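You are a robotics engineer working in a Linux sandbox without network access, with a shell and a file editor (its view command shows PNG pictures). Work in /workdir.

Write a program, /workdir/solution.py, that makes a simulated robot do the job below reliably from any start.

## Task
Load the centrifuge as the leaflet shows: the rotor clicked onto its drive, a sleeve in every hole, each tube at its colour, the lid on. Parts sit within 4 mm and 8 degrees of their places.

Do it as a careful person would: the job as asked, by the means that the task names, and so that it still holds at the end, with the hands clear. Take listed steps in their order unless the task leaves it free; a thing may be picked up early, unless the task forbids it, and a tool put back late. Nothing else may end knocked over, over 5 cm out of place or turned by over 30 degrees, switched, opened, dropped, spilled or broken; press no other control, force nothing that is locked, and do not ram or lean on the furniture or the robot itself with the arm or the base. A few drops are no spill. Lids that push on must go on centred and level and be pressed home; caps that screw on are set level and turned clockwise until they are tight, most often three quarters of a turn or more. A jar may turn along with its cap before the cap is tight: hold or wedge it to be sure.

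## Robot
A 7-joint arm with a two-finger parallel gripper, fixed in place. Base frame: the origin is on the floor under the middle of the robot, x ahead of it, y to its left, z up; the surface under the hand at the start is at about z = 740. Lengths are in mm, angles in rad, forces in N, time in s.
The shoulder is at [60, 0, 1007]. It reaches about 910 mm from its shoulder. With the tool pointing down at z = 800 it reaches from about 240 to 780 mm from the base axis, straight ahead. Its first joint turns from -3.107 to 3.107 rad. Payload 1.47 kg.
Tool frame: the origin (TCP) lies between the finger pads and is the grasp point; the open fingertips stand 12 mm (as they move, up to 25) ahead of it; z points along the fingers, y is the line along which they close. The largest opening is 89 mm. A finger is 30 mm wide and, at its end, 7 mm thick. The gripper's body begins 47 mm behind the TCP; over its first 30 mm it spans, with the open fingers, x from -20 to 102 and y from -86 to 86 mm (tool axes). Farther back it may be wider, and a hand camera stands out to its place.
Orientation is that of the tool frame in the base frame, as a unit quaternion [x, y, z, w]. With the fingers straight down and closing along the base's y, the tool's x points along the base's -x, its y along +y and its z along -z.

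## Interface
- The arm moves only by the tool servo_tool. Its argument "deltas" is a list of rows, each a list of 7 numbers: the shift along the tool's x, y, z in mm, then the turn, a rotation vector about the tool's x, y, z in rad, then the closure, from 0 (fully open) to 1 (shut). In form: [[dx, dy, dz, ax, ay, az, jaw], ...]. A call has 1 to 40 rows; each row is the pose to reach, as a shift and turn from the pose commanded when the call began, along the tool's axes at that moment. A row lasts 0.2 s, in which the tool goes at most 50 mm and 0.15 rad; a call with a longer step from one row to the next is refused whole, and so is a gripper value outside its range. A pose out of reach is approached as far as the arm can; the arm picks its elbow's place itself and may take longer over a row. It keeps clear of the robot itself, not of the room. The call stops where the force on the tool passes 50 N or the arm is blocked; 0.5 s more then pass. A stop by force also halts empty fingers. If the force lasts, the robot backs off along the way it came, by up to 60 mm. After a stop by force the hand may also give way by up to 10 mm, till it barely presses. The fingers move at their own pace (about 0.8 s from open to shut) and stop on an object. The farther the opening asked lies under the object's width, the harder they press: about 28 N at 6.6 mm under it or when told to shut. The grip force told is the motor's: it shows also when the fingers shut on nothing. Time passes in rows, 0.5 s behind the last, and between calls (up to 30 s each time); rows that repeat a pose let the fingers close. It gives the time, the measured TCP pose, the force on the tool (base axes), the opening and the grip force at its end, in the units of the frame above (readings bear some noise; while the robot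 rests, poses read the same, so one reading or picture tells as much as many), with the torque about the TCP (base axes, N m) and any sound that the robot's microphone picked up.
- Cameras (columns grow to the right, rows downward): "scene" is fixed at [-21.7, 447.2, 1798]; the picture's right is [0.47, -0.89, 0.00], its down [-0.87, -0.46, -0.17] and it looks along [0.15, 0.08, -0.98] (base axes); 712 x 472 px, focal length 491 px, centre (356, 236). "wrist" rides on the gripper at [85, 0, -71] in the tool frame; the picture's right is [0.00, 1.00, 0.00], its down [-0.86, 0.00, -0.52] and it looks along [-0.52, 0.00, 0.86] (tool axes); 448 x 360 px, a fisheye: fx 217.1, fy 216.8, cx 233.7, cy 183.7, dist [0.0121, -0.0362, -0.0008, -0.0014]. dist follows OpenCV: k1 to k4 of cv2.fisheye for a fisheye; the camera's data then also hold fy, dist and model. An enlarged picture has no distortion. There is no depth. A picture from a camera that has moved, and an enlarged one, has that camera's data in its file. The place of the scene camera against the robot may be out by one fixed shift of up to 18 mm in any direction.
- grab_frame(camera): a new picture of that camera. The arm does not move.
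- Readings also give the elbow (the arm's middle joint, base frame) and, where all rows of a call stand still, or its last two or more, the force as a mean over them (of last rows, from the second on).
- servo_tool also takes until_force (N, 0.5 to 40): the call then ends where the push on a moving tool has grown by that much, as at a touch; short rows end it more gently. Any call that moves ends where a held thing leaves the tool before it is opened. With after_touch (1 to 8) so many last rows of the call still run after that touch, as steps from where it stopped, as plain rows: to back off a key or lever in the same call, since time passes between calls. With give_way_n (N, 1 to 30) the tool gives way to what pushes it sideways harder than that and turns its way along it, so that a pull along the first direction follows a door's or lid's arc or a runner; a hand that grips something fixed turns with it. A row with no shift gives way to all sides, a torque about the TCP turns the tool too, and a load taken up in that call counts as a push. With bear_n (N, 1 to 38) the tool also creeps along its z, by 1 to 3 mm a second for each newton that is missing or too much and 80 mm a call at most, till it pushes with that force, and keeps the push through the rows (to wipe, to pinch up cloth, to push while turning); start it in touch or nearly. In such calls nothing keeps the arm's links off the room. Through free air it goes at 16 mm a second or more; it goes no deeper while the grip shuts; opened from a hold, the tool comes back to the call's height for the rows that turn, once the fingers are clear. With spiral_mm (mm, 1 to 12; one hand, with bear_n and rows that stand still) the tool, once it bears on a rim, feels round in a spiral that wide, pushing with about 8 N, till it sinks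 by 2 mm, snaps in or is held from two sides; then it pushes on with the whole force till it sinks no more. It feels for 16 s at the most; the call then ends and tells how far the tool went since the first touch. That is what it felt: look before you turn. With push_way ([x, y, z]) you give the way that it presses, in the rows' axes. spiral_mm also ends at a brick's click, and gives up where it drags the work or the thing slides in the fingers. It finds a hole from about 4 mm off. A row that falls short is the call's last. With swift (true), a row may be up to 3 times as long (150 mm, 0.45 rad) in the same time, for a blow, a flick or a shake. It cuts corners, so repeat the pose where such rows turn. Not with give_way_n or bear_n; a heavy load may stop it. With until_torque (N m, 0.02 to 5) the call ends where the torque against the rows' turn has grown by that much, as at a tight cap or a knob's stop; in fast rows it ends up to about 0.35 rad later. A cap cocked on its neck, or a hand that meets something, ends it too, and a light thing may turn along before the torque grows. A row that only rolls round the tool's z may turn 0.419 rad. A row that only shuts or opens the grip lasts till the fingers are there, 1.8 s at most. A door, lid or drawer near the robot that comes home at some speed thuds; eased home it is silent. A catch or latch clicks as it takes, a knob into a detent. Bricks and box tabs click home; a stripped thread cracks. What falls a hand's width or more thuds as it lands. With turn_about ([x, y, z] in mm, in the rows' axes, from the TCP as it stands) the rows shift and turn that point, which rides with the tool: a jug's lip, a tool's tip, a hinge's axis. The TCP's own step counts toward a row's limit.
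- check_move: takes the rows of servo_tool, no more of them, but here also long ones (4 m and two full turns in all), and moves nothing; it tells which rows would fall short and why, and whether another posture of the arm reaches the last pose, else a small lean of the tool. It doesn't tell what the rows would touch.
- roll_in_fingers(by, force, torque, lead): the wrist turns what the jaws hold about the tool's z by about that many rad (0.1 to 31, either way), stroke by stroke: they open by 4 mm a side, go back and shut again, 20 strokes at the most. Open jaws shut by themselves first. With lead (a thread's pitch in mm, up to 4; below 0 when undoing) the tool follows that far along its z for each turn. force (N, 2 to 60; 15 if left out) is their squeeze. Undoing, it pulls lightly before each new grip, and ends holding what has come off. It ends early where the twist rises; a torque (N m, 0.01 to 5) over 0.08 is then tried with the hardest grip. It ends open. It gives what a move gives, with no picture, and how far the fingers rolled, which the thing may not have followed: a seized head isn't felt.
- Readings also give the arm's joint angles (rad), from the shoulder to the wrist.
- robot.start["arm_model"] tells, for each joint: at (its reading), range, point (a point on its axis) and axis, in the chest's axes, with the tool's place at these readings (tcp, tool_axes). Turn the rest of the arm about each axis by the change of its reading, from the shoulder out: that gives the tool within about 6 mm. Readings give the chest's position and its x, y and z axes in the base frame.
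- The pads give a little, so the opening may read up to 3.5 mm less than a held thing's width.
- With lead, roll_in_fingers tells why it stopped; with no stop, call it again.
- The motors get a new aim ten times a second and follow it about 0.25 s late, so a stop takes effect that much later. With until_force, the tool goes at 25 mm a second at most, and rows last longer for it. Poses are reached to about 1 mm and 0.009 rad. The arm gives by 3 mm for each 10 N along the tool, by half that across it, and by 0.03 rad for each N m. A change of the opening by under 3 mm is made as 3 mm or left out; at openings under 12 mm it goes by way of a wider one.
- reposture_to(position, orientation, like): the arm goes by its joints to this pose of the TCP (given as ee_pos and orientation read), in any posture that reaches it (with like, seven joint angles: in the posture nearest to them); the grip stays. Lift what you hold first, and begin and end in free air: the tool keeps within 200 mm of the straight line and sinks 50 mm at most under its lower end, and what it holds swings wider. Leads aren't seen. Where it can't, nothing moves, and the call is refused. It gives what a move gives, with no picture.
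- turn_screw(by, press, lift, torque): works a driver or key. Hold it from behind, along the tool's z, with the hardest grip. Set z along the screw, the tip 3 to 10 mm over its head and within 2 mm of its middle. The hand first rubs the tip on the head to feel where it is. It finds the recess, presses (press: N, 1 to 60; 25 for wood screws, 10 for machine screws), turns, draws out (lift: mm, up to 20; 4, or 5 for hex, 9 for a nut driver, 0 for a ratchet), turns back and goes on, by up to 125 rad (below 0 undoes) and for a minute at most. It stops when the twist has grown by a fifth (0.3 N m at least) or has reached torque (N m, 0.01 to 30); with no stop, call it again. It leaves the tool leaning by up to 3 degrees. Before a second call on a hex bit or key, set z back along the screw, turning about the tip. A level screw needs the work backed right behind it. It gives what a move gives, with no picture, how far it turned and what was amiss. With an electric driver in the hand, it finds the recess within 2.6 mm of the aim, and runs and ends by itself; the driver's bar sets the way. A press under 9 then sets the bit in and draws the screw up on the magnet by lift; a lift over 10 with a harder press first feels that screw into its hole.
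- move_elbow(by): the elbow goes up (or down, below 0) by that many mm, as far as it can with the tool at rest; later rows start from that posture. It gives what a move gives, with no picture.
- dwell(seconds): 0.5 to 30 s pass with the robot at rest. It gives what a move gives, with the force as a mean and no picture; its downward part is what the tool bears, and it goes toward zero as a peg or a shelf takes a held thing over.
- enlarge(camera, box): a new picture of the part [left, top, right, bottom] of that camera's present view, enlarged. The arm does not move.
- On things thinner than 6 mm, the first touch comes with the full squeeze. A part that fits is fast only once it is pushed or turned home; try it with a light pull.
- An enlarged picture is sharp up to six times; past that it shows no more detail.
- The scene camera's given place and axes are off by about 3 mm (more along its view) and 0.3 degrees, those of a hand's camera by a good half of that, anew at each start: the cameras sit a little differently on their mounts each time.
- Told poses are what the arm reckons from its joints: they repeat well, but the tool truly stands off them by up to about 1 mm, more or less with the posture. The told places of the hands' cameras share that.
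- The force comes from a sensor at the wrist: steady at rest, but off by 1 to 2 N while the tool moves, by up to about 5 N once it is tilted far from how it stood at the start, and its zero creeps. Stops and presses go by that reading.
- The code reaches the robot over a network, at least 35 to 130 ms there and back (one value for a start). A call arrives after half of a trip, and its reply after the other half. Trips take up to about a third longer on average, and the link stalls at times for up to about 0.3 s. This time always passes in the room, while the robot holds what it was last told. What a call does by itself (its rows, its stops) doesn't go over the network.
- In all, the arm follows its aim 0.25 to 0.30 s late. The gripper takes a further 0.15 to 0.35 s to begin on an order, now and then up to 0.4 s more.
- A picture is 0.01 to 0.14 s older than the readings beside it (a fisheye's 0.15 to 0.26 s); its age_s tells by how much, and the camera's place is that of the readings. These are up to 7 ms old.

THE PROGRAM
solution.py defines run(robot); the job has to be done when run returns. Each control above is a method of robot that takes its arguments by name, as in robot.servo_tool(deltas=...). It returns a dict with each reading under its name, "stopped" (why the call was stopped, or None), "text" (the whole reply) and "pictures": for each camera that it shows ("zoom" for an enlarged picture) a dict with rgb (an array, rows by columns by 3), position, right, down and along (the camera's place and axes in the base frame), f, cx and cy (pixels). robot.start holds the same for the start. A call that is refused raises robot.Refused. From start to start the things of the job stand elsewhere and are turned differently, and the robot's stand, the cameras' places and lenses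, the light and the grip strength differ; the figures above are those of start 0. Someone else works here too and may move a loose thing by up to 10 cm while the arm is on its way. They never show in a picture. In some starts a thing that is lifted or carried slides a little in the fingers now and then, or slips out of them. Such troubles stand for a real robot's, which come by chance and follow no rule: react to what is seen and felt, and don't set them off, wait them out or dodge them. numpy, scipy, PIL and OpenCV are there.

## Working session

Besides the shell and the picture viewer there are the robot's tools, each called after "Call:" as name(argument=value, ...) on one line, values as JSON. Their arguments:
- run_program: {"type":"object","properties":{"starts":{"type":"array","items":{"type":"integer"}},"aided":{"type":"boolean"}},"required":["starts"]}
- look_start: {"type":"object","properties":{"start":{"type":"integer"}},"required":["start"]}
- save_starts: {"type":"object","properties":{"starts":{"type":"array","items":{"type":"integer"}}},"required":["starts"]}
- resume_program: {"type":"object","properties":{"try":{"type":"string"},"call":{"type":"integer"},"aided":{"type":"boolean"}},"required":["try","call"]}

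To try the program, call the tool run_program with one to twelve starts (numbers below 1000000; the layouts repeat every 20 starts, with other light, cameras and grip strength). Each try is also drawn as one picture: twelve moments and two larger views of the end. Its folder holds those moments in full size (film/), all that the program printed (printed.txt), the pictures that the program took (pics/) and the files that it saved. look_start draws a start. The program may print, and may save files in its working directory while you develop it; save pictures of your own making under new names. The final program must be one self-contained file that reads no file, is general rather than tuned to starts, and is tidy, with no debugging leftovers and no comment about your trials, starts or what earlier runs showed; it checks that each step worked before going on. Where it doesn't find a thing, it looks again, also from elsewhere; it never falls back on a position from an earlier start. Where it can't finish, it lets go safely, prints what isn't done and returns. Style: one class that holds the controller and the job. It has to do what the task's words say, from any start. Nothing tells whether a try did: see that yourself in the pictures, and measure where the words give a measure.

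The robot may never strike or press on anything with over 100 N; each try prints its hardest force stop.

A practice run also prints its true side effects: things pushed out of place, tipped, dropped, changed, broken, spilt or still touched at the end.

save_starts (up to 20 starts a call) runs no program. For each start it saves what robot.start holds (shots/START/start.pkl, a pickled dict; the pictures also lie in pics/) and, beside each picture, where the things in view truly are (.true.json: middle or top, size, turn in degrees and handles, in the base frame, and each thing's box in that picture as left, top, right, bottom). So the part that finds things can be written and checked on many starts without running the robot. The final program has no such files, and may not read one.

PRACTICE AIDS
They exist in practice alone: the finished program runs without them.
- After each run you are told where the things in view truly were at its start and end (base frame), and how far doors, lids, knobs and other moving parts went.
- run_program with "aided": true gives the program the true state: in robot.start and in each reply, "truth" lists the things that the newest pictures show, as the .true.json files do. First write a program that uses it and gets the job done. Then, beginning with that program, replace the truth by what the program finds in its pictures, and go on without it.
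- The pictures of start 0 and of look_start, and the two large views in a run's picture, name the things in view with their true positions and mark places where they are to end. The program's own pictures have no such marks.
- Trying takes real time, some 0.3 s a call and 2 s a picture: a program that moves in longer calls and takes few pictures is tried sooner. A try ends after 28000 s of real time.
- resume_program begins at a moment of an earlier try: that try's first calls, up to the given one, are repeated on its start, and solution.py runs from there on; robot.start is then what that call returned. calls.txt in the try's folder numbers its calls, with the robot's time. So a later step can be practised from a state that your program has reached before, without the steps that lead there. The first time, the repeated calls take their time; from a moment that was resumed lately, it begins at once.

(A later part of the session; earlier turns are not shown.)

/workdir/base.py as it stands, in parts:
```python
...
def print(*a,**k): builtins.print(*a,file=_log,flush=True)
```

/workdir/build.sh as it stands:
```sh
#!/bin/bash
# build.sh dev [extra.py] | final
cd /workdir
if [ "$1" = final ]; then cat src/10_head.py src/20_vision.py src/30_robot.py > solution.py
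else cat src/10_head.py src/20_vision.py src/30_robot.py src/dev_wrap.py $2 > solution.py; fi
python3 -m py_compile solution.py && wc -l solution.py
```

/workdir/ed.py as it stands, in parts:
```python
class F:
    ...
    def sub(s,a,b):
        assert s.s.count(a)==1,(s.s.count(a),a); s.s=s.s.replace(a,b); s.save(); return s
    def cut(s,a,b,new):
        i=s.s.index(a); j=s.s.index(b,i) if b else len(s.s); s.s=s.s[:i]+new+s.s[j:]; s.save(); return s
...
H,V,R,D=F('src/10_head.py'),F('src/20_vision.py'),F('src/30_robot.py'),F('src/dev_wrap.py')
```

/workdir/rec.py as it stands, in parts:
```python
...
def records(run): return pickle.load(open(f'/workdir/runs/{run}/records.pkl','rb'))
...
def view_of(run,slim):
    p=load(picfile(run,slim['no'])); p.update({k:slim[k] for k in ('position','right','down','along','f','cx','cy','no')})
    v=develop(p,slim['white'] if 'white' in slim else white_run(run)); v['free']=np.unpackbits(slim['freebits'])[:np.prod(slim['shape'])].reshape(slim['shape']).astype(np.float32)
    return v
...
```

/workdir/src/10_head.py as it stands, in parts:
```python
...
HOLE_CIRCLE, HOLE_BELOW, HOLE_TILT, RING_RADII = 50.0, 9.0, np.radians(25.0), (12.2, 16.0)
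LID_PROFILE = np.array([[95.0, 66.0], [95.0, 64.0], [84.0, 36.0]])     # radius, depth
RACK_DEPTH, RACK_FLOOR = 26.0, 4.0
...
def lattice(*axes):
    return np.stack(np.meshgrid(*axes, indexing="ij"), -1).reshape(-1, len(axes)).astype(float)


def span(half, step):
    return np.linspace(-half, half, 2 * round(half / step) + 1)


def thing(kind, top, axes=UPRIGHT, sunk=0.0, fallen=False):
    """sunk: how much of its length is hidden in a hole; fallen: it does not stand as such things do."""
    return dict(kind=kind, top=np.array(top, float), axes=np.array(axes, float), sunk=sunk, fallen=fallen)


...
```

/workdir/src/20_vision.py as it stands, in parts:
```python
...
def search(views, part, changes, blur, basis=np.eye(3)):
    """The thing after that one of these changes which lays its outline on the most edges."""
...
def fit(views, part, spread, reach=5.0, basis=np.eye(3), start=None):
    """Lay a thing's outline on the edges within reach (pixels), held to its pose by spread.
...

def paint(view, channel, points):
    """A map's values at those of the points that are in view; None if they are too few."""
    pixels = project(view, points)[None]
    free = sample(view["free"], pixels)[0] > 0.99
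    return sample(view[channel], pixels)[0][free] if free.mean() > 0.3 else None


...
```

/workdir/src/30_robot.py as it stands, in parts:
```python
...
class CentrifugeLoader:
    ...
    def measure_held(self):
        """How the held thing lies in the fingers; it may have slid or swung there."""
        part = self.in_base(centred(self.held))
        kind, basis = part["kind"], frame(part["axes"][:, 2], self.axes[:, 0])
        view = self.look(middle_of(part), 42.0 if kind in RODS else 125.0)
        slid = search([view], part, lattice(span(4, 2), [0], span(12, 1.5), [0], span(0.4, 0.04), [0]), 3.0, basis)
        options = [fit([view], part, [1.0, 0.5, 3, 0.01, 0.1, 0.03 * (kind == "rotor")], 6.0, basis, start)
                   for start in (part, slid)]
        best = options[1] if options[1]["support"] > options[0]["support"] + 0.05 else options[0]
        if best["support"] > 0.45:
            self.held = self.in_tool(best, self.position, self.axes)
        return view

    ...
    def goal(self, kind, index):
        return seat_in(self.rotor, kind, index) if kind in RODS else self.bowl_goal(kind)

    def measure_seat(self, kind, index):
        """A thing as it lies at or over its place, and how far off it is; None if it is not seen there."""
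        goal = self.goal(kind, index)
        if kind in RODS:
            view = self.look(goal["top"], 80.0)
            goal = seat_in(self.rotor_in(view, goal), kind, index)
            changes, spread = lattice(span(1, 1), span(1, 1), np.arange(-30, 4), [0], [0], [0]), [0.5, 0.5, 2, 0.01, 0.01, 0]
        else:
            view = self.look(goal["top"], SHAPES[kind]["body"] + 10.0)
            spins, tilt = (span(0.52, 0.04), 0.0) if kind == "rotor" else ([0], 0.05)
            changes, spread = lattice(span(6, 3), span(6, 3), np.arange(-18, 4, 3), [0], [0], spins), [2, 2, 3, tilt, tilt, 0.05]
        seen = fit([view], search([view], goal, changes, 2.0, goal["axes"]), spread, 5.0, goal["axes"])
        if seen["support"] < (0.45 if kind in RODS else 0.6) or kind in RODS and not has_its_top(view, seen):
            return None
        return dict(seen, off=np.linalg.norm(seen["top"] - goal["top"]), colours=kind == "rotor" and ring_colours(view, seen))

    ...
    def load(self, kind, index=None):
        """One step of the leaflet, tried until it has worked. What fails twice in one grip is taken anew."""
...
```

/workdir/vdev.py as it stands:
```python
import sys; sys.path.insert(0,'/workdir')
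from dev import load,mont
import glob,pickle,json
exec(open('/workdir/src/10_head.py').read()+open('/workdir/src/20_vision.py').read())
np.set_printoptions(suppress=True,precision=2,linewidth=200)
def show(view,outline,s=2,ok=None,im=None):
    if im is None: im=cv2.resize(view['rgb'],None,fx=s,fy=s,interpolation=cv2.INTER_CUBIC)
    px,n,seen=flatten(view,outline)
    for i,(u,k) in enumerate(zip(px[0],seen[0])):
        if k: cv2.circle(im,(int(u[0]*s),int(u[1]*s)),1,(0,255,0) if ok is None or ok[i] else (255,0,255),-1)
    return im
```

```bash
cd /workdir && cat src/dev_wrap.py && cat sumlog.sh check.py ed.py
```

```text
# ================================================================ development only
import pickle as _pickle, time as _time, traceback as _tb, inspect as _inspect
np.set_printoptions(suppress=True, precision=1, linewidth=220)
_log = open("log.txt", "w")
_records = []
_state = dict(depth=0, call=0, truth=[], t=0.0)
def log(*a): print("  " * _state["depth"], *a, file=_log, flush=True)
def _fmt(v):
    if isinstance(v, dict) and "kind" in v:
        a = v["axes"]
        s = f"<{v['kind']} {v['top']} ax{np.round(a[:,2]*100).astype(int)}"
        if v["kind"] in ("rotor", "key"): s += f" yaw{np.degrees(bearing(a[:,0])):.1f}"
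        if v.get("fallen"): s += " FALLEN"
        if "off" in v: s += f" off={v['off']:.1f}"
        if "support" in v: s += f" s={v['support']:.2f}"
        return s + ">"
    if isinstance(v, dict) and "rgb" in v: return f"pic{v.get('no')}"
    if isinstance(v, dict) and "text" in v: return "reply"
    if isinstance(v, (tuple, list)): return "(" + ", ".join(_fmt(x) for x in v) + ")"
    if isinstance(v, np.ndarray): return f"z{np.round(v[:,2]*100).astype(int)}x{np.degrees(bearing(v[:,0])):.0f}" if v.shape == (3, 3) else (str(v) if v.size < 8 else f"arr{v.shape}")
    if isinstance(v, (float, np.floating)): return f"{v:.2f}"
    if callable(v): return "fn"
    return str(v)
class _Proxy:
    def __init__(s, robot): s._r = robot; s.start = robot.start; s.Refused = robot.Refused
    def __getattr__(s, name):
        def call(**kw):
            _state["call"] += 1
            try: rep = getattr(s._r, name)(**kw)
            except s._r.Refused as e:
                _state["call"] -= 1; log(f"{name} REFUSED {e}", {k: np.round(np.array(v) * (1 if k == "position" else 100)) for k, v in kw.items() if k != "deltas"}); raise
            if "truth" in rep: _state["truth"] = rep["truth"]
            _state["t"] = rep.get("t", 0)
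            for p in rep.get("pictures", {}).values(): p["no"] = _state["call"]
            heard = [l for l in rep["text"].split("\n") if "heard" in l]
            if name not in ("dwell", "enlarge", "check_move", "grab_frame") or heard or rep.get("stopped"):
                extra = ""
                if name == "reposture_to": extra = f" q{np.round(np.array(rep['joint angles'])*100).astype(int)} dq{np.abs(np.array(rep['joint angles'])-kw['like']).max():.2f}"
                log(f"#{_state['call']} {name[:5]} t={rep['t']} p={rep['ee_pos']} F={rep['ft_force']} w={rep['grip_width']}", {k: v for k, v in kw.items() if k in ("until_force", "bear_n")} or "", (rep["stopped"] or "")[:70], *heard, extra)
            return rep
        return call
def _slim(v):
    if isinstance(v, list): return [_slim(x) for x in v]
    if isinstance(v, dict) and "rgb" in v:
        d = {k: v[k] for k in ("position", "right", "down", "along", "f", "cx", "cy", "no", "white") if k in v}
        d["freebits"] = np.packbits(v["free"] > 0.5); d["shape"] = v["free"].shape
        return d
    return v if not callable(v) else None
def _trace(owner, name, record=False):
    fn = owner[name] if isinstance(owner, dict) else getattr(owner, name)
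    skip = 0 if isinstance(owner, dict) else 1
    def wrapped(*a, **k):
        quiet = _state.get("quiet")
        if quiet: return fn(*a, **k)
        if record: _state["quiet"] = True
        else: log(f"{name}({', '.join(_fmt(x) for x in a[skip:])})")
        _state["depth"] += 1; t0 = _time.process_time()
        try: out = fn(*a, **k)
        finally: _state["depth"] -= 1; _state["quiet"] = False
        if record:
            log(f"{name}({', '.join(_fmt(x) for x in a[skip:skip+2])}) -> {_fmt(out)} [{_time.process_time()-t0:.1f}s]")
            if not skip: _records.append((name, [_slim(x) for x in a], k, out, _state["truth"]))
        elif out is not None: log(f" -> {_fmt(out)}")
        return out
    if isinstance(owner, dict): owner[name] = wrapped
    else: setattr(owner, name, wrapped)
for _n in ("fit", "find_round", "find_standing", "find_anyhow", "has_its_top"):
    if _n in globals(): _trace(globals(), _n, True)
for _n in ("plan_grasp", "plan_placing"): _trace(CentrifugeLoader, _n, True)
for _n in ("load", "pick_up", "put_down", "put_in_rod", "put_in_rotor", "put_on_lid", "survey", "look_over", "measure_bowl", "measure_key", "measure_rotor", "find_bowl", "look_closely", "measure_held", "measure_seat", "confirm", "search_at"):
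    if hasattr(CentrifugeLoader, _n): _trace(CentrifugeLoader, _n)
_init = RuntimeError
class RuntimeError(_init):
    def __init__(s, *a):
        log("!!!!!! TROUBLE", *a); super().__init__(*a)
_mh = CentrifugeLoader.measure_held
def _mh2(self):
    a = centred(self.held); out = _mh(self); b = self.held
    log("HELD", a["kind"], "shift", (b["top"] - a["top"]) @ frame(a["axes"][:, 2], X), "turn", np.degrees(turn_vector(b["axes"] @ a["axes"].T)), "pitch %.0f" % np.degrees(np.arcsin(a["axes"][0, 2])))
    return out
CentrifugeLoader.measure_held = _mh2
def _truth(): return "; ".join(f"{t['name']} {t['centre']} tilt{t['tilt']} yaw{t['yaw']}" for t in _state["truth"] if any(k in t["name"] for k in ("sleeve", "sample", "rotor", "fuge lid")))
_lid = CentrifugeLoader.put_on_lid
def _lid2(self):
    log("TRUTH before lid", _truth()); return _lid(self)
CentrifugeLoader.put_on_lid = _lid2
_choose = CentrifugeLoader.choose
def _choose2(self, kind, goal):
    if kind == "rotor":
        log("LOOSE", len(self.loose), "camera_error", self.camera_error, "bowl", _fmt(self.bowl))
        for p in self.loose: log("   ", _fmt(p))
    return _choose(self, kind, goal)
CentrifugeLoader.choose = _choose2
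def run(robot):
    if "wrist" not in robot.start["pictures"]: robot.start["pictures"]["wrist"] = robot.grab_frame(camera="wrist")["pictures"]["wrist"]
    job = CentrifugeLoader(_Proxy(robot))
    try: DEV_MAIN(job) if "DEV_MAIN" in globals() else job.do_job()
    except Exception:
        log(_tb.format_exc()); print(_tb.format_exc()[-600:])
    finally:
        log("END t", _state["t"], "calls", _state["call"])
        _pickle.dump(_records, open("records.pkl", "wb"))
#!/bin/bash
# sumlog.sh NNN : troubles of a run
cd /workdir; for d in runs/$1_*; do echo "== $d $(grep -m1 LOOSE $d/log.txt | cut -c1-50) $(grep END $d/log.txt) spirals $(grep -c bear_n $d/log.txt) refused $(grep -c REFUSED $d/log.txt)"; grep -nE "TROUBLE|Error|thud" $d/log.txt | sed 's/  */ /g' | cut -c1-170 | head -${2:-8}; done
import sys,re,glob,numpy as np
for d in sorted(sum([glob.glob(f'/workdir/runs/{a}_*') for a in sys.argv[1:]],[])):
    L=[l for l in open(d+'/log.txt') if 'TRUTH before lid' in l]
    if not L: print(d,'no lid step'); continue
    T=[(m[0].strip(),np.array(eval(m[1])),float(m[2]),float(m[3])) for m in re.findall(r'([a-z ]+) (\[[^\]]*\]) tilt([\d.]+) yaw([-\d.]+)',L[0].split('lid',1)[1])]
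    ro=[t for t in T if 'rotor' in t[0]]
    if not ro: print(d,'rotor not in view',len(T)); continue
    c,yaw=ro[0][1],ro[0][3]; s=f'{d[14:]} rotor z{c[2]:.0f} '
    for k in ('sleeve','red','yellow','blue'):
        P=np.array([t[1]-[c[0],c[1],0] for t in T if k in t[0]])
        if not len(P): s+=f'| {k} none '; continue
        r=np.hypot(*P[:,:2].T); a=(np.degrees(np.arctan2(P[:,1],P[:,0]))-yaw+30)%180-30
        s+=f'| {k} {len(P)} r{r.min():.0f}-{r.max():.0f} z{P[:,2].min():.0f}-{P[:,2].max():.0f} '+('' if k=='sleeve' else f'a{np.round(a).astype(int)} ')
    print(s)
class F:
    def __init__(s,p): s.p='/workdir/'+p; s.s=open(s.p).read()
    def sub(s,a,b):
        assert s.s.count(a)==1,(s.s.count(a),a); s.s=s.s.replace(a,b); s.save(); return s
    def cut(s,a,b,new):
        i=s.s.index(a); j=s.s.index(b,i) if b else len(s.s); s.s=s.s[:i]+new+s.s[j:]; s.save(); return s
    def save(s): open(s.p,'w').write(s.s)
H,V,R,D=F('src/10_head.py'),F('src/20_vision.py'),F('src/30_robot.py'),F('src/dev_wrap.py')
```

```bash
cd /workdir && sed -n 266,305p src/30_robot.py; ls runs | tail -20; ls tmp; ls keep
```

```text
                    return
        raise RuntimeError("the drive was not seen well")

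    def renew(self, place, kinds, found):
        """Put these sightings in the place of what was known of such things there."""
        found = [part for part in found if not any(overlap(part, other) for other in self.loaded)
                 and (part["fallen"] or apart(part["top"], self.bowl["top"]) > BOWL_OUTER)]
        self.loose = distinct(found + [part for part in self.loose
                                       if part["kind"] not in kinds or apart(middle_of(part), place) > 115.0])

    def look_over(self, place):
        """Look for all that stands round a place."""
        view, kinds = self.view_over(place), [kind for kind in NAMES if kind != "rotor" or self.rotor is None]
        if view is not None:
            self.renew(place, kinds, find_standing(view, kinds))

    def search_at(self, place, kind):
        """Look over a place; for sleeves or tubes from three sides too, as they may have fallen."""
        self.look_over(place)
        self.side = (self.side + 0.8) % 2.1
        views = [self.view_over(place, self.side + side) for side in (-3.1, -1.0, 1.0) if kind in RODS]
        views = [view for view in views if view is not None]
        if len(views) > 1:
            self.renew(place, [kind], find_anyhow(views, kind, at_height(place, TABLE + 40.0)))

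    def places(self, reach, count):
        """Places all round the bowl, but none far behind it, where the leaflet stands."""
        angles = np.linspace(0, 2 * np.pi, count, endpoint=False)
        outward = bearing(self.bowl["top"] - self.arm["pivots"][0])
        return list(self.bowl["top"] + reach * heading(outward + angles[reach * np.cos(angles) < 240.0]))

    def look_closely(self, part):
        """A thing as seen from just over it; None if it is not where it was."""
        kind, shape = part["kind"], SHAPES[part["kind"]]
        view = self.look(middle_of(part), 60.0 if kind in RODS else shape["body"] + 25.0)
        spins, options = span(0.12, 0.04) if kind == "rotor" else [0], []
        spread = [3, 3, 1.0, 0.02, 0.02, 0.05] if part["fallen"] else [3, 3, 0.3, 0, 0, 0.05 * (kind == "rotor")]
        for guess in stands_of(part):
            options.append(fit([view], search([view], guess, lattice(span(7, 1), span(7, 1), [0], [0], [0], spins), 2.0), spread))
        part = max(options, key=lambda option: option["support"] - 0.1 * (option["sunk"] > 0))
020_start39
020_start52
021_start32
022_start107
023_start41
023_start46
023_start48
023_start57
024_start201
024_start202
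024_start203
024_start204
025_start202
026_start202
027_start25
027_start30
027_start41
027_start46
027_start48
027_start57
a.png
a1.py
a2.py
a3.py
b.png
caps.py
e.py
e1.py
e2.py
e3.py
e4.out
e4.py
e5.py
e6.py
e7.py
e8.py
e9.py
exp.py
exp1.py
fallen.py
fit1.py
fit2.py
fit3.py
fit4.py
fit5.py
fit6.py
hov.pkl
m0.png
m1.png
m2.png
m3.png
prof.out
prof.py
res.pkl
tops.py
w.py
src_v3
v1.py
v2dev.py
v3.py
```

```bash
cd /workdir && ./build.sh dev
```

```text
1418 solution.py
```

Call:
run_program(starts=[2,7], aided=true)

```text
start 2: the program ran to its end; ended at 504 s after 370 calls; force stops 0; side effects: none; picture: runs/028_start2/film.png
truly, at the start (base frame, mm): tube sleeve middle [287.0, 402.0, 771.0], turned -14.0 degrees; red sample tube middle [554.0, 524.0, 785.0], turned -45.0 degrees; tube sleeve middle [399.0, 362.0, 771.0], turned -161.0 degrees; yellow sample tube middle [488.0, 523.0, 785.0], turned -45.0 degrees; tube sleeve middle [404.0, 276.0, 771.0], turned 34.0 degrees; blue sample tube middle [553.0, 457.0, 785.0], turned -45.0 degrees; tube sleeve middle [454.0, 489.0, 775.0], turned -45.0 degrees; red sample tube middle [520.0, 490.0, 785.0], turned -45.0 degrees; tube sleeve middle [486.0, 456.0, 775.0], turned -45.0 degrees; yellow sample tube middle [587.0, 491.0, 785.0], turned -45.0 degrees; tube sleeve middle [460.0, 328.0, 771.0], turned -149.0 degrees; blue sample tube middle [522.0, 556.0, 785.0], turned -45.0 degrees; centrifuge lid middle [269.0, 799.0, 777.0], turned -45.0 degrees; centrifuge rotor middle [106.0, 660.0, 761.0], turned -146.0 degrees; tin lid middle [636.0, 226.0, 757.0], turned -45.0 degrees; centrifuge tube rack middle [503.0, 473.0, 755.0], turned -45.0 degrees
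truly, at the end (base frame, mm): centrifuge lid middle [333.0, 581.0, 882.0], turned -45.0 degrees; bench centrifuge middle [332.0, 580.0, 796.0], turned -45.0 degrees; centrifuge tube rack middle [503.0, 473.0, 755.0], turned -45.0 degrees; leaflet middle [592.0, 793.0, 873.0], turned -48.0 degrees; black banana plug middle [-5.0, 722.0, 747.0], turned -45.0 degrees; black test lead middle [81.0, 839.0, 743.0]

start 7: the program ran to its end; ended at 493 s after 352 calls; force stops 0; side effects: none; picture: runs/028_start7/film.png
truly, at the start (base frame, mm): tube sleeve middle [233.0, 378.0, 771.0], turned -105.0 degrees; red sample tube middle [556.0, 447.0, 785.0], turned -52.0 degrees; tube sleeve middle [385.0, 317.0, 771.0], turned -16.0 degrees; yellow sample tube middle [489.0, 453.0, 785.0], turned -52.0 degrees; tube sleeve middle [298.0, 297.0, 771.0], turned 37.0 degrees; blue sample tube middle [546.0, 381.0, 785.0], turned -52.0 degrees; tube sleeve middle [452.0, 423.0, 775.0], turned -52.0 degrees; red sample tube middle [518.0, 417.0, 785.0], turned -52.0 degrees; tube sleeve middle [480.0, 387.0, 775.0], turned -52.0 degrees; yellow sample tube middle [584.0, 411.0, 785.0], turned -52.0 degrees; tube sleeve middle [509.0, 351.0, 775.0], turned -52.0 degrees; blue sample tube middle [527.0, 483.0, 785.0], turned -52.0 degrees; centrifuge lid middle [235.0, 726.0, 777.0], turned -50.0 degrees; centrifuge rotor middle [79.0, 578.0, 761.0], turned -42.0 degrees; centrifuge tube rack middle [499.0, 402.0, 755.0], turned -52.0 degrees; bench centrifuge middle [332.0, 509.0, 796.0], turned -45.0 degrees
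truly, at the end (base frame, mm): centrifuge lid middle [332.0, 510.0, 882.0], turned -49.0 degrees; bench centrifuge middle [332.0, 509.0, 796.0], turned -45.0 degrees; centrifuge tube rack middle [498.0, 401.0, 755.0], turned -52.0 degrees; leaflet middle [560.0, 781.0, 873.0], turned -48.0 degrees
```

```bash
cd /workdir && ./sumlog.sh 028; python3 check.py 028; grep -nE "measure_seat|confirm| -> .*off=" runs/028_start2/log.txt | cut -c1-150 | head -60
```

```text
== runs/028_start2      LOOSE 14 camera_error [-0.8  0.5  0.1] bowl <  END t 503.8 calls 365 spirals 3 refused 5
== runs/028_start7      LOOSE 14 camera_error [ 1.8 -1.6 -3.4] bowl <  END t 492.8 calls 351 spirals 3 refused 1
028_start2 rotor z836 | sleeve 6 r57-58 z830-831 | red 2 r52-52 z842-842 a[-1  0] | yellow 2 r52-52 z842-842 a[61 60] | blue 2 r52-52 z842-842 a[120 119] 
028_start7 rotor z836 | sleeve 6 r57-58 z830-831 | red 2 r52-52 z842-842 a[ 0 -1] | yellow 2 r52-52 z842-842 a[61 60] | blue 2 r52-52 z842-842 a[119 120] 
79:   confirm(rotor, None)
81:     measure_seat(rotor, None)
83:      -> <rotor [331.3 580.2 857. ] ax[   0    0 -100] yaw-45.2 off=0.3 s=0.98>
114:   confirm(sleeve, 0)
115:     measure_seat(sleeve, 0)
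119:     measure_seat(sleeve, 0)
123:      -> <sleeve [362.8 548.8 858.6] ax[ 30 -30 -91] off=0.4 s=0.92>
154:   confirm(sleeve, 1)
155:     measure_seat(sleeve, 1)
159:      -> <sleeve [319.2 536.  858.3] ax[-11 -41 -91] off=1.3 s=0.53>
191:   confirm(sleeve, 2)
192:     measure_seat(sleeve, 2)
196:      -> <sleeve [289.4 569.5 857.9] ax[-41 -11 -91] off=1.2 s=0.83>
227:   confirm(sleeve, 3)
228:     measure_seat(sleeve, 3)
232:      -> <sleeve [299.  613.1 858.5] ax[-30  30 -91] off=0.9 s=0.97>
264:   confirm(sleeve, 4)
265:     measure_seat(sleeve, 4)
269:      -> <sleeve [342.2 623.4 856.9] ax[ 11  41 -91] off=2.1 s=0.97>
301:   confirm(sleeve, 5)
302:     measure_seat(sleeve, 5)
306:      -> <sleeve [374.3 591.5 857.7] ax[ 41  11 -91] off=1.7 s=0.88>
337:   confirm(red, 0)
338:     measure_seat(red, 0)
342:      -> <red [356.1 555.9 880.4] ax[ 30 -30 -91] off=1.2 s=0.97>
382:   confirm(red, 3)
383:     measure_seat(red, 3)
387:      -> <red [306.9 605.5 881.8] ax[-30  30 -91] off=2.2 s=1.00>
420:   confirm(yellow, 2)
421:     measure_seat(yellow, 2)
425:      -> <yellow [298.1 571.3 880.7] ax[-41 -11 -91] off=1.7 s=0.98>
458:   confirm(yellow, 5)
459:     measure_seat(yellow, 5)
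463:      -> <yellow [365.3 589.2 878.6] ax[ 41  11 -91] off=1.1 s=0.93>
494:   confirm(blue, 1)
495:     measure_seat(blue, 1)
499:      -> <blue [321.9 547.2 880.4] ax[-11 -41 -91] off=1.5 s=0.98>
541:   confirm(blue, 4)
542:     measure_seat(blue, 4)
546:      -> <blue [340.1 614.5 880.6] ax[ 11  41 -91] off=1.7 s=1.00>
576:   confirm(lid, None)
578:     measure_seat(lid, None)
581:     measure_seat(lid, None)
584:     measure_seat(lid, None)
586:      -> <lid [330.8 581.2 916.8] ax[   1    0 -100] off=2.4 s=0.93>
```

View /workdir/runs/028_start2/film.png

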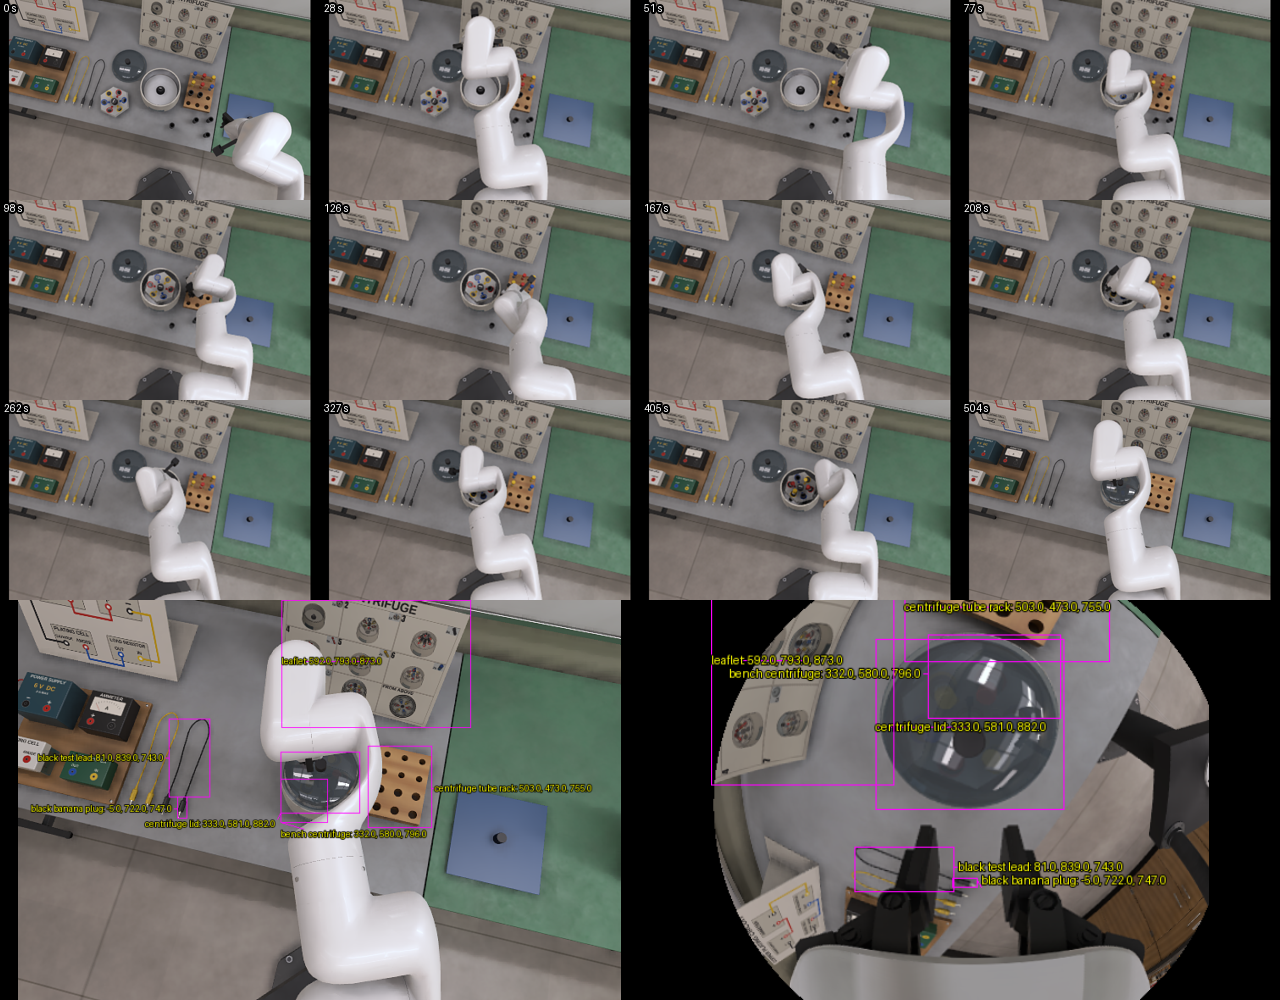

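```bash
cd /workdir && sed -n '560,600p' runs/028_start2/log.txt | cut -c1-200; echo; tail -22 runs/028_start7/log.txt | cut -c1-200; sed -n '112,124p' runs/028_start2/log.txt | cut -c1-200; cat rec.py
```

```text
     #346 servo t=477.4 p=[267.8, 795.5, 858.8] F=[1.5, -0.4, -0.2] w=25.9   
     #347 servo t=478.9 p=[267.6, 795.8, 1003.3] F=[1.8, -0.3, 0.0] w=25.9   
   TRUTH before lid tube sleeve [292.0, 621.0, 830.0] tilt25 yaw81.0; red sample tube [296.0, 617.0, 842.0] tilt26 yaw161.0; tube sleeve [277.0, 565.0, 830.0] tilt25 yaw-41.0; yellow sample tube [382.
   put_on_lid()
     plan_placing(<lid [-3.4 -0.  11. ] ax[-61   0  79]>, <lid [331.4 580.5 919. ] ax[   0    0 -100]>) -> (9.90, [331.4 576.5 929.8], z[  0  61 -79]x90) [0.0s]
     #348 repos t=481.0 p=[331.9, 576.8, 1002.7] F=[1.6, -0.2, -0.1] w=25.9    q[109  21  -2 191  63  52 -96] dq0.02
     #349 servo t=482.0 p=[331.5, 576.9, 959.4] F=[2.0, -0.8, -0.2] w=25.9   
     measure_held()
       fit((pic351), <lid [331.5 580.9 948.6] ax[   0    0 -100]>) -> <lid [330.9 580.  945.4] ax[  -1    0 -100] s=0.91> [0.0s]
       fit((pic351), <lid [331.5 580.9 948.6] ax[   0    0 -100]>) -> <lid [330.9 580.  945.4] ax[  -1    0 -100] s=0.91> [0.0s]
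      -> pic351
     HELD lid shift [-0.7 -0.5  2.4] turn [0.2 0.3 0.3] pitch -38
     #352 servo t=484.1 p=[332.1, 577.7, 961.4] F=[1.7, -0.8, -0.5] w=25.9   
     #353 servo t=487.4 p=[332.2, 577.7, 929.5] F=[-0.5, -4.5, 9.8] w=25.9 {'until_force': 18.0}  
     #354 servo t=489.4 p=[332.2, 577.7, 929.5] F=[1.5, -0.3, 1.2] w=33.3   
     #355 servo t=490.6 p=[331.8, 577.8, 966.8] F=[1.6, -0.3, 1.1] w=33.3   
   confirm(lid, None)
     #356 repos t=492.6 p=[319.3, 553.7, 1028.7] F=[0.0, 0.0, 0.4] w=33.3    q[115  50  -2 120   2 145  -1] dq0.02
     measure_seat(lid, None)
       fit((pic358), <lid [327.2 576.3 916. ] ax[   0    0 -100]>) -> <lid [324.8 574.1 910.8] ax[   5    3 -100] s=0.59> [0.0s]
     #359 repos t=496.3 p=[358.1, 565.7, 1029.1] F=[0.1, 0.1, 0.4] w=33.3    q[ 106   64    5   96   -3  153 -153] dq0.05
     measure_seat(lid, None)
       fit((pic361), <lid [337.8 578.4 916. ] ax[   0    0 -100]>) -> <lid [335.  579.2 911.9] ax[   4   -2 -100] s=0.48> [0.0s]
     #362 repos t=501.8 p=[303.8, 591.3, 1028.7] F=[-0.1, 0.1, 0.4] w=33.3    q[119  65  -2  96   1 154 154] dq0.02
     measure_seat(lid, None)
       fit((pic364), <lid [331.4 580.5 916. ] ax[   0    0 -100]>) -> <lid [330.8 581.2 916.8] ax[   1    0 -100] s=0.93> [0.0s]
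      -> <lid [330.8 581.2 916.8] ax[   1    0 -100] off=2.4 s=0.93>
    -> True
 #365 servo t=503.8 p=[303.9, 591.2, 1029.0] F=[0.0, 0.1, 0.6] w=33.3   
 END t 503.8 calls 365

     #338 servo t=475.1 p=[332.3, 507.8, 960.0] F=[0.1, -0.5, -1.3] w=25.6   
     measure_held()
       fit((pic340), <lid [331.8 508.6 948.5] ax[   0    0 -100]>) -> <lid [332.1 507.1 945.5] ax[  -1    1 -100] s=0.93> [0.0s]
       fit((pic340), <lid [331.8 508.6 948.5] ax[   0    0 -100]>) -> <lid [332.2 507.1 945.6] ax[  -1    1 -100] s=0.91> [0.0s]
      -> pic340
     HELD lid shift [-1.5 -0.2  2.3] turn [0.2 1.1 0.2] pitch -25
     #341 servo t=477.4 p=[331.2, 509.4, 961.5] F=[0.3, -0.3, -1.5] w=25.6   
     #342 servo t=480.8 p=[332.2, 509.5, 930.6] F=[-0.8, -4.2, 10.2] w=25.6 {'until_force': 18.0}  
     #343 servo t=482.9 p=[332.3, 509.5, 930.6] F=[0.5, -0.5, -0.2] w=32.8   
     #344 servo t=484.4 p=[331.4, 508.9, 967.1] F=[0.7, -0.4, 0.1] w=32.8   
   confirm(lid, None)
     #345 repos t=486.8 p=[317.4, 482.0, 1028.4] F=[0.6, -0.8, -0.5] w=32.8    q[110  24  -2 157   0 134   0] dq0.02
     measure_seat(lid, None)
       fit((pic347), <lid [327.4 504.3 916. ] ax[   0    0 -100]>) -> <lid [326.  502.7 910.9] ax[   4    3 -100] s=0.61> [0.0s]
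      -> <lid [326.  502.7 910.9] ax[   4    3 -100] off=11.5 s=0.61>
     #348 repos t=490.6 p=[356.9, 493.2, 1029.1] F=[-0.3, -0.6, 0.2] w=32.8    q[  97   35    8  142   -3  138 -153] dq0.08
     measure_seat(lid, None)
       fit((pic350), <lid [329.6 510.7 919. ] ax[   0    0 -100]>) -> <lid [332.  508.9 917.4] ax[  -1    1 -100] s=0.75> [0.0s]
      -> <lid [332.  508.9 917.4] ax[  -1    1 -100] off=1.6 s=0.75>
    -> True
 #351 servo t=492.8 p=[357.0, 493.2, 1028.9] F=[0.0, -0.4, -0.1] w=32.8   
 END t 492.8 calls 351
     #76 servo t=113.5 p=[358.0, 554.3, 874.3] F=[-0.8, 0.6, 0.0] w=33.3   
     #77 servo t=114.8 p=[344.5, 567.8, 914.5] F=[-0.5, 0.4, -0.3] w=33.3   
   confirm(sleeve, 0)
     measure_seat(sleeve, 0)
       fit((pic79), <rotor [331.4 580.5 857. ] ax[   0    0 -100] yaw-45.2>) -> <rotor [331.2 580.7 857. ] ax[   0    0 -100] yaw-45.2 s=1.00> [0.0s]
       fit((pic79), <sleeve [363.  550.1 862.9] ax[ 30 -30 -91]>) -> <sleeve [363.1 550.3 863.1] ax[ 30 -30 -91] s=0.30> [0.0s]
     #80 repos t=119.1 p=[318.5, 553.2, 969.1] F=[-0.4, 0.2, 0.2] w=33.3    q[111  49   3 138  -2 128   1] dq0.03
     measure_seat(sleeve, 0)
       fit((pic82), <rotor [331.4 580.5 857. ] ax[   0    0 -100] yaw-45.2>) -> <rotor [331.4 580.4 856.9] ax[   0    0 -100] yaw-45.3 s=0.99> [0.0s]
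       fit((pic82), <sleeve [363.  548.5 858.8] ax[ 30 -30 -91]>) -> <sleeve [362.8 548.8 858.6] ax[ 30 -30 -91] s=0.92> [0.0s]
       has_its_top(pic82, <sleeve [362.8 548.8 858.6] ax[ 30 -30 -91] s=0.92>) -> True [0.0s]
      -> <sleeve [362.8 548.8 858.6] ax[ 30 -30 -91] off=0.4 s=0.92>
    -> True
exec(open('/workdir/vdev.py').read())
import os,re
def records(run): return pickle.load(open(f'/workdir/runs/{run}/records.pkl','rb'))
_c={}; _w={}
def picfile(run,no):
    if run not in _c:
        calls=[l.split() for l in open(f'/workdir/runs/{run}/calls.txt') if l[0].isdigit()]
        nos=[int(c[0].rstrip(':')) for c in calls if 'enlarge' in c]
        files=sorted(glob.glob(f'/workdir/runs/{run}/pics/*_zoom.png'),key=lambda f:int(os.path.basename(f).split('_')[0]))
        _c[run]=dict(zip(nos[-len(files):],files))
    return _c[run][no]
def white_run(run):
    if run not in _w:
        rs=[r for r in records(run) if r[0]=='fit' and r[1][1]['kind']=='bowl']
        _w[run]=white_of(load(picfile(run,rs[0][1][0]['no']))) if rs else np.ones(3)
    return _w[run]
def view_of(run,slim):
    p=load(picfile(run,slim['no'])); p.update({k:slim[k] for k in ('position','right','down','along','f','cx','cy','no')})
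    v=develop(p,slim['white'] if 'white' in slim else white_run(run)); v['free']=np.unpackbits(slim['freebits'])[:np.prod(slim['shape'])].reshape(slim['shape']).astype(np.float32)
    return v
def drawn(view,parts,s=1.5,mask=True):
    im=cv2.resize(view['rgb'],None,fx=s,fy=s,interpolation=cv2.INTER_CUBIC)
    if mask:
        cs,_=cv2.findContours(cv2.resize(view['free'],None,fx=s,fy=s).astype(np.uint8),cv2.RETR_LIST,cv2.CHAIN_APPROX_SIMPLE); cv2.drawContours(im,cs,-1,(0,200,255),1)
    for p in parts:
        if p is not None: show(view,outline_of(p,view['position'],np.zeros((1,6)),np.eye(3)),s,im=im)
    return im
def shots(items,out='tmp/m0.png',cols=3,s=1.0):
    ims=[];lab=[]
    for run,no in items:
        rs=[r for r in records(run) if isinstance(r[1][0],dict) and r[1][0].get('no')==no]
        if not rs: ims.append(cv2.resize(load(picfile(run,no))['rgb'],None,fx=s,fy=s)); lab.append(f'{run} {no}'); continue
        v=view_of(run,rs[0][1][0]); parts=[]
        for r in rs:
            if isinstance(r[3],dict): parts.append(r[3])
            elif isinstance(r[3],list): parts+=r[3]
        ims.append(drawn(v,parts,s)); lab.append(f'{run} {no}')
    mont(ims,out,cols,1.0,lab)
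def after(run,key):
    L=open(f'/workdir/runs/{run}/log.txt').read().split('\n')
    return [int(re.search(r'pic(\d+)',l+L[i+1]).group(1)) for i,l in enumerate(L) if key in l and re.search(r'pic(\d+)',l+L[i+1])]
def nearest_truth(truth,p):
    name={'sleeve':'tube sleeve','rotor':'centrifuge rotor','lid':'centrifuge lid'}.get(p['kind'],p['kind']+' sample tube')
    tr=[t for t in truth if t['name']==name]
    if not tr: return None
    t=min(tr,key=lambda t:apart(np.array(t['centre']),middle_of(p)))
    return np.array([*t['centre'][:2],t['foot_top_z'][1]])
if __name__=='__main__' and len(sys.argv)>1:
    it=[]
    for a in sys.argv[1:]:
        if 'start' in a: run=a
        else: it.append((run,int(a)))
    shots(it,cols=3 if len(it)>4 else 2,s=1.0 if len(it)>4 else 1.4)
```

```bash
cd /workdir && python3 - <<'E'
import sys; sys.path.insert(0,'/workdir')
s=open('rec.py').read()
s=s.replace("""        rs=[r for r in records(run) if isinstance(r[1][0],dict) and r[1][0].get('no')==no]
""","""        vs=lambda r:[v for v in (r[1][0] if isinstance(r[1][0],list) else [r[1][0]]) if isinstance(v,dict) and v.get('no')==no]
        rs=[r for r in records(run) if vs(r)]
""").replace("v=view_of(run,rs[0][1][0]); parts=[]","v=view_of(run,vs(rs[0])[0]); parts=[]")
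s=s.replace("def records(run): return pickle.load(open(f'/workdir/runs/{run}/records.pkl','rb'))","import functools\n@functools.lru_cache(None)\ndef records(run): return pickle.load(open(f'/workdir/runs/{run}/records.pkl','rb'))")
open('rec.py','w').write(s)
E
OMP_NUM_THREADS=1 python3 rec.py 028_start2 358 361 364 79 028_start7 347 350
```

```text
(no output)
```

View /workdir/tmp/m0.png

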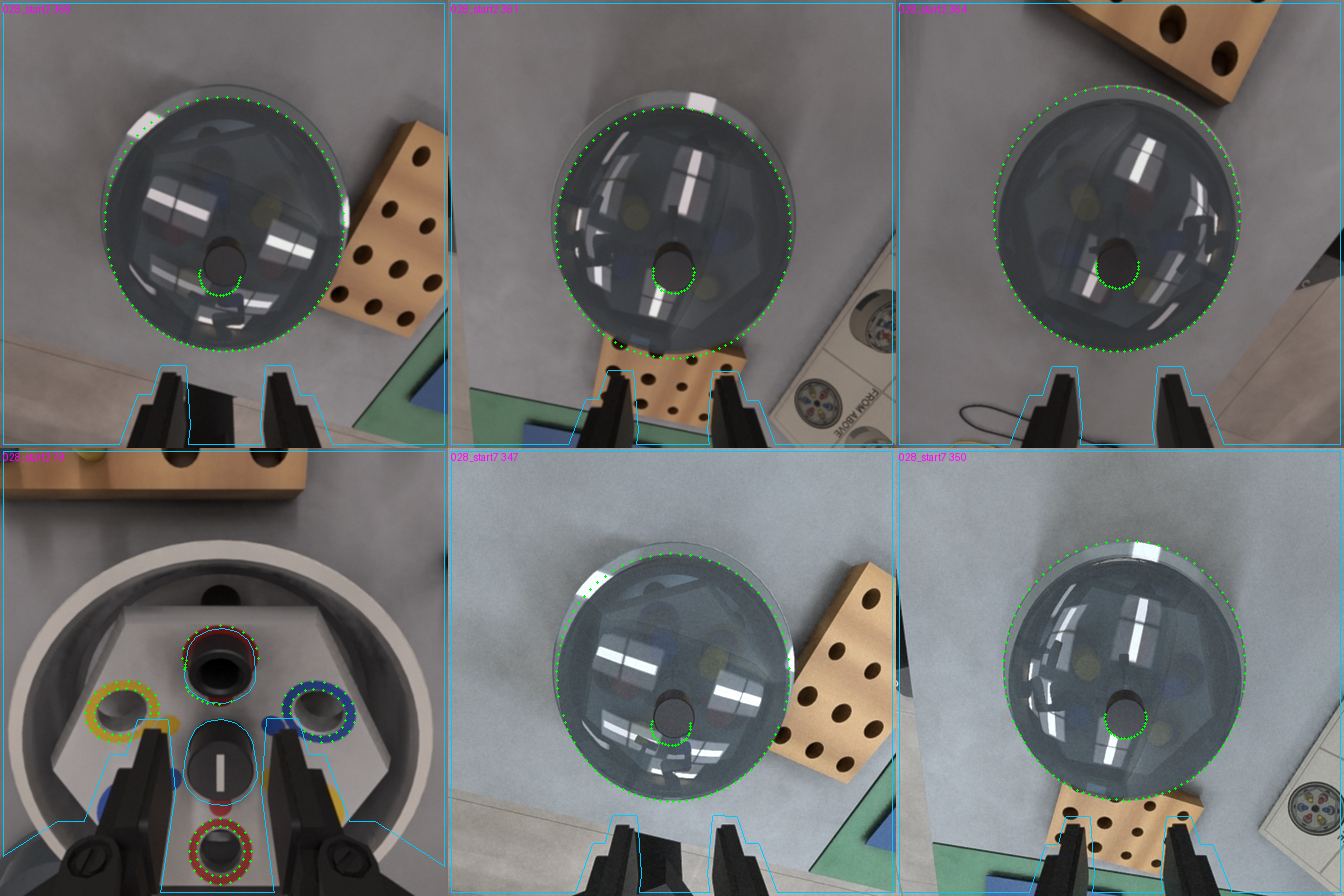

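```bash
cd /workdir && cat > tmp/e10.py <<'E'
import sys; sys.argv=sys.argv[:1]
exec(open('/workdir/rec.py').read())
for run,nos,b in (('028_start2',(358,361,364),(331.4,580.5)),('028_start7',(347,350),(331.8,508.6))):
    for no in nos:
        r=[r for r in records(run) if r[0]=='fit' and r[1][0][0]['no']==no][0]
        v=view_of(run,r[1][0][0]); g=thing('lid',[*b,919.])
        for dz,dx in ((0,0),(4,0),(7,0),(0,4),(7,4)):
            g2=dict(g,top=g['top']+[dx,0,dz])
            s=fit([v],g2,[2,2,3,.05,.05,.05],5.0,g['axes'])
            print(run,no,dz,dx,np.round(s['top']-g['top'],1),round(s['support'],2))
E
OMP_NUM_THREADS=1 python3 tmp/e10.py
```

```text
028_start2 358 0 0 [ 0.1 -0.  -1.8] 0.75
028_start2 358 4 0 [ 0.1 -0.1 -1.5] 0.75
028_start2 358 7 0 [ 0.1 -0.1 -1.2] 0.75
028_start2 358 0 4 [ 0.1 -0.1 -1.8] 0.74
028_start2 358 7 4 [ 0.1 -0.  -1.2] 0.75
028_start2 361 0 0 [ 0.8  0.5 -2.1] 0.72
028_start2 361 4 0 [ 0.8  0.5 -1.7] 0.71
028_start2 361 7 0 [0.2 0.9 0.5] 0.52
028_start2 361 0 4 [ 2.2 -0.1 -6.4] 0.48
028_start2 361 7 4 [ 2.9 -0.2  1.8] 0.35
028_start2 364 0 0 [-0.5  0.7 -2. ] 0.91
028_start2 364 4 0 [-0.5  0.7 -1.8] 0.88
028_start2 364 7 0 [-0.5  0.7 -1.6] 0.88
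028_start2 364 0 4 [-0.5  0.7 -2. ] 0.91
028_start2 364 7 4 [-0.4  0.7 -1.5] 0.88
028_start7 347 0 0 [-0.6 -0.1 -2.1] 0.77
028_start7 347 4 0 [-0.6 -0.1 -1.8] 0.77
028_start7 347 7 0 [-0.1  0.9  1.4] 0.45
028_start7 347 0 4 [-0.5 -0.1 -2.1] 0.77
028_start7 347 7 4 [0.4 1.8 4.5] 0.56
028_start7 350 0 0 [ 0.2  0.3 -1.5] 0.76
028_start7 350 4 0 [ 0.2  0.3 -1.2] 0.76
028_start7 350 7 0 [ 0.2  0.3 -0.9] 0.76
028_start7 350 0 4 [ 2.  -0.7 -7.2] 0.49
028_start7 350 7 4 [ 5.9 -1.2  6. ] 0.19
```

```bash
cd /workdir && cat > tmp/e10.py <<'E'
import sys; sys.argv=sys.argv[:1]
exec(open('/workdir/rec.py').read())
cases=[]
for run in ('028_start2','028_start7'):
    for r in records(run):
        if r[0]=='fit' and r[1][1]['kind']=='lid': cases.append((run,r,view_of(run,r[1][0][0])))
for prof in ([[95,66],[95,64],[84,36]],[[95,67],[95,65],[84,36]],[[94.5,67],[94.5,65],[84,36]],[[94,67],[94,65],[84,36]],[[94.5,67],[94.5,65],[83,36]]):
    LID_PROFILE=np.array(prof,float); out=[]
    for run,r,v in cases:
        g=r[1][1]
        if 910<g['top'][2]<925: g=thing('lid',[*((331.4,580.5) if '2' in run[-1] else (331.8,508.6)),919.])
        s=fit([v],g,[2,2,3,.02,.02,.05],5.0,g['axes'])
        out.append(f"{g['top'][2]:.0f}:{(s['top']-g['top'])[2]:+.1f}/{s['support']:.2f}")
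    print(prof,*out)
E
OMP_NUM_THREADS=1 python3 tmp/e10.py
```

```text
[[95, 66], [95, 64], [84, 36]] 814:-2.4/0.89 949:-3.3/0.91 949:-3.3/0.91 919:-1.8/0.74 919:-2.0/0.74 919:-2.0/0.93 814:-1.8/0.86 948:-3.0/0.93 948:-3.0/0.93 919:-2.2/0.78 919:-1.5/0.77
[[95, 67], [95, 65], [84, 36]] 814:-2.2/0.88 949:-3.3/0.91 949:-3.3/0.91 919:-1.6/0.68 919:-1.7/0.67 919:-1.7/0.90 814:-1.4/0.84 948:-2.9/0.89 948:-2.9/0.89 919:-1.9/0.75 919:-1.2/0.72
[[94.5, 67], [94.5, 65], [84, 36]] 814:-2.5/0.81 949:-3.3/0.91 949:-3.3/0.91 919:-1.0/0.64 919:-1.0/0.63 919:-1.1/0.84 814:-0.7/0.77 948:-2.9/0.84 948:-2.9/0.84 919:-1.2/0.72 919:-0.4/0.68
[[94, 67], [94, 65], [84, 36]] 814:-3.0/0.82 949:-3.3/0.91 949:-3.3/0.91 919:-0.4/0.66 919:-0.4/0.62 919:-0.5/0.75 814:-0.1/0.76 948:-2.7/0.80 948:-2.7/0.80 919:-0.6/0.65 919:+0.3/0.65
[[94.5, 67], [94.5, 65], [83, 36]] 814:+0.2/0.90 949:-1.5/0.91 949:-1.5/0.91 919:+0.5/0.78 919:+0.3/0.72 919:+0.3/0.92 814:+0.4/0.92 948:-1.3/0.96 948:-1.3/0.96 919:+0.2/0.78 919:+0.8/0.79
```

```bash
cd /workdir && python3 - <<'E'
import sys; sys.path.insert(0,'/workdir')
from ed import *
H.sub("np.array([[95.0, 66.0], [95.0, 64.0], [84.0, 36.0]])","np.array([[94.5, 67.0], [94.5, 65.0], [83.0, 36.0]])")
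V.sub('''def paint(view, channel, points):''','''def locate(view, part, changes, spread, basis):
    """A thing that is expected at its pose, but may be off it by any of these changes."""
    near, far = (fit([view], part, spread, 5.5, basis, start) for start in (part, search([view], part, changes, 2.5, basis)))
    return far if far["support"] > near["support"] + 0.05 else near


def paint(view, channel, points):''')
R.cut('''        slid = search([view], part, lattice(span(4, 2)''','''        if best["support"] > 0.45:''','''        best = locate(view, part, lattice(span(4, 2), [0], span(12, 1.5), [0], span(0.4, 0.04), [0]),
                      [1.0, 0.5, 3, 0.01, 0.1, 0.03 * (kind == "rotor")], basis)
''')
R.sub('''fit([view], search([view], goal, changes, 2.0, goal["axes"]), spread, 5.0, goal["axes"])''','''locate(view, goal, changes, spread, goal["axes"])''')
E
grep -n "locate" src/*.py
```

```text
src/20_vision.py:218:def locate(view, part, changes, spread, basis):
src/30_robot.py:315:        best = locate(view, part, lattice(span(4, 2), [0], span(12, 1.5), [0], span(0.4, 0.04), [0]),
src/30_robot.py:520:        seen = locate(view, goal, changes, spread, goal["axes"])
```

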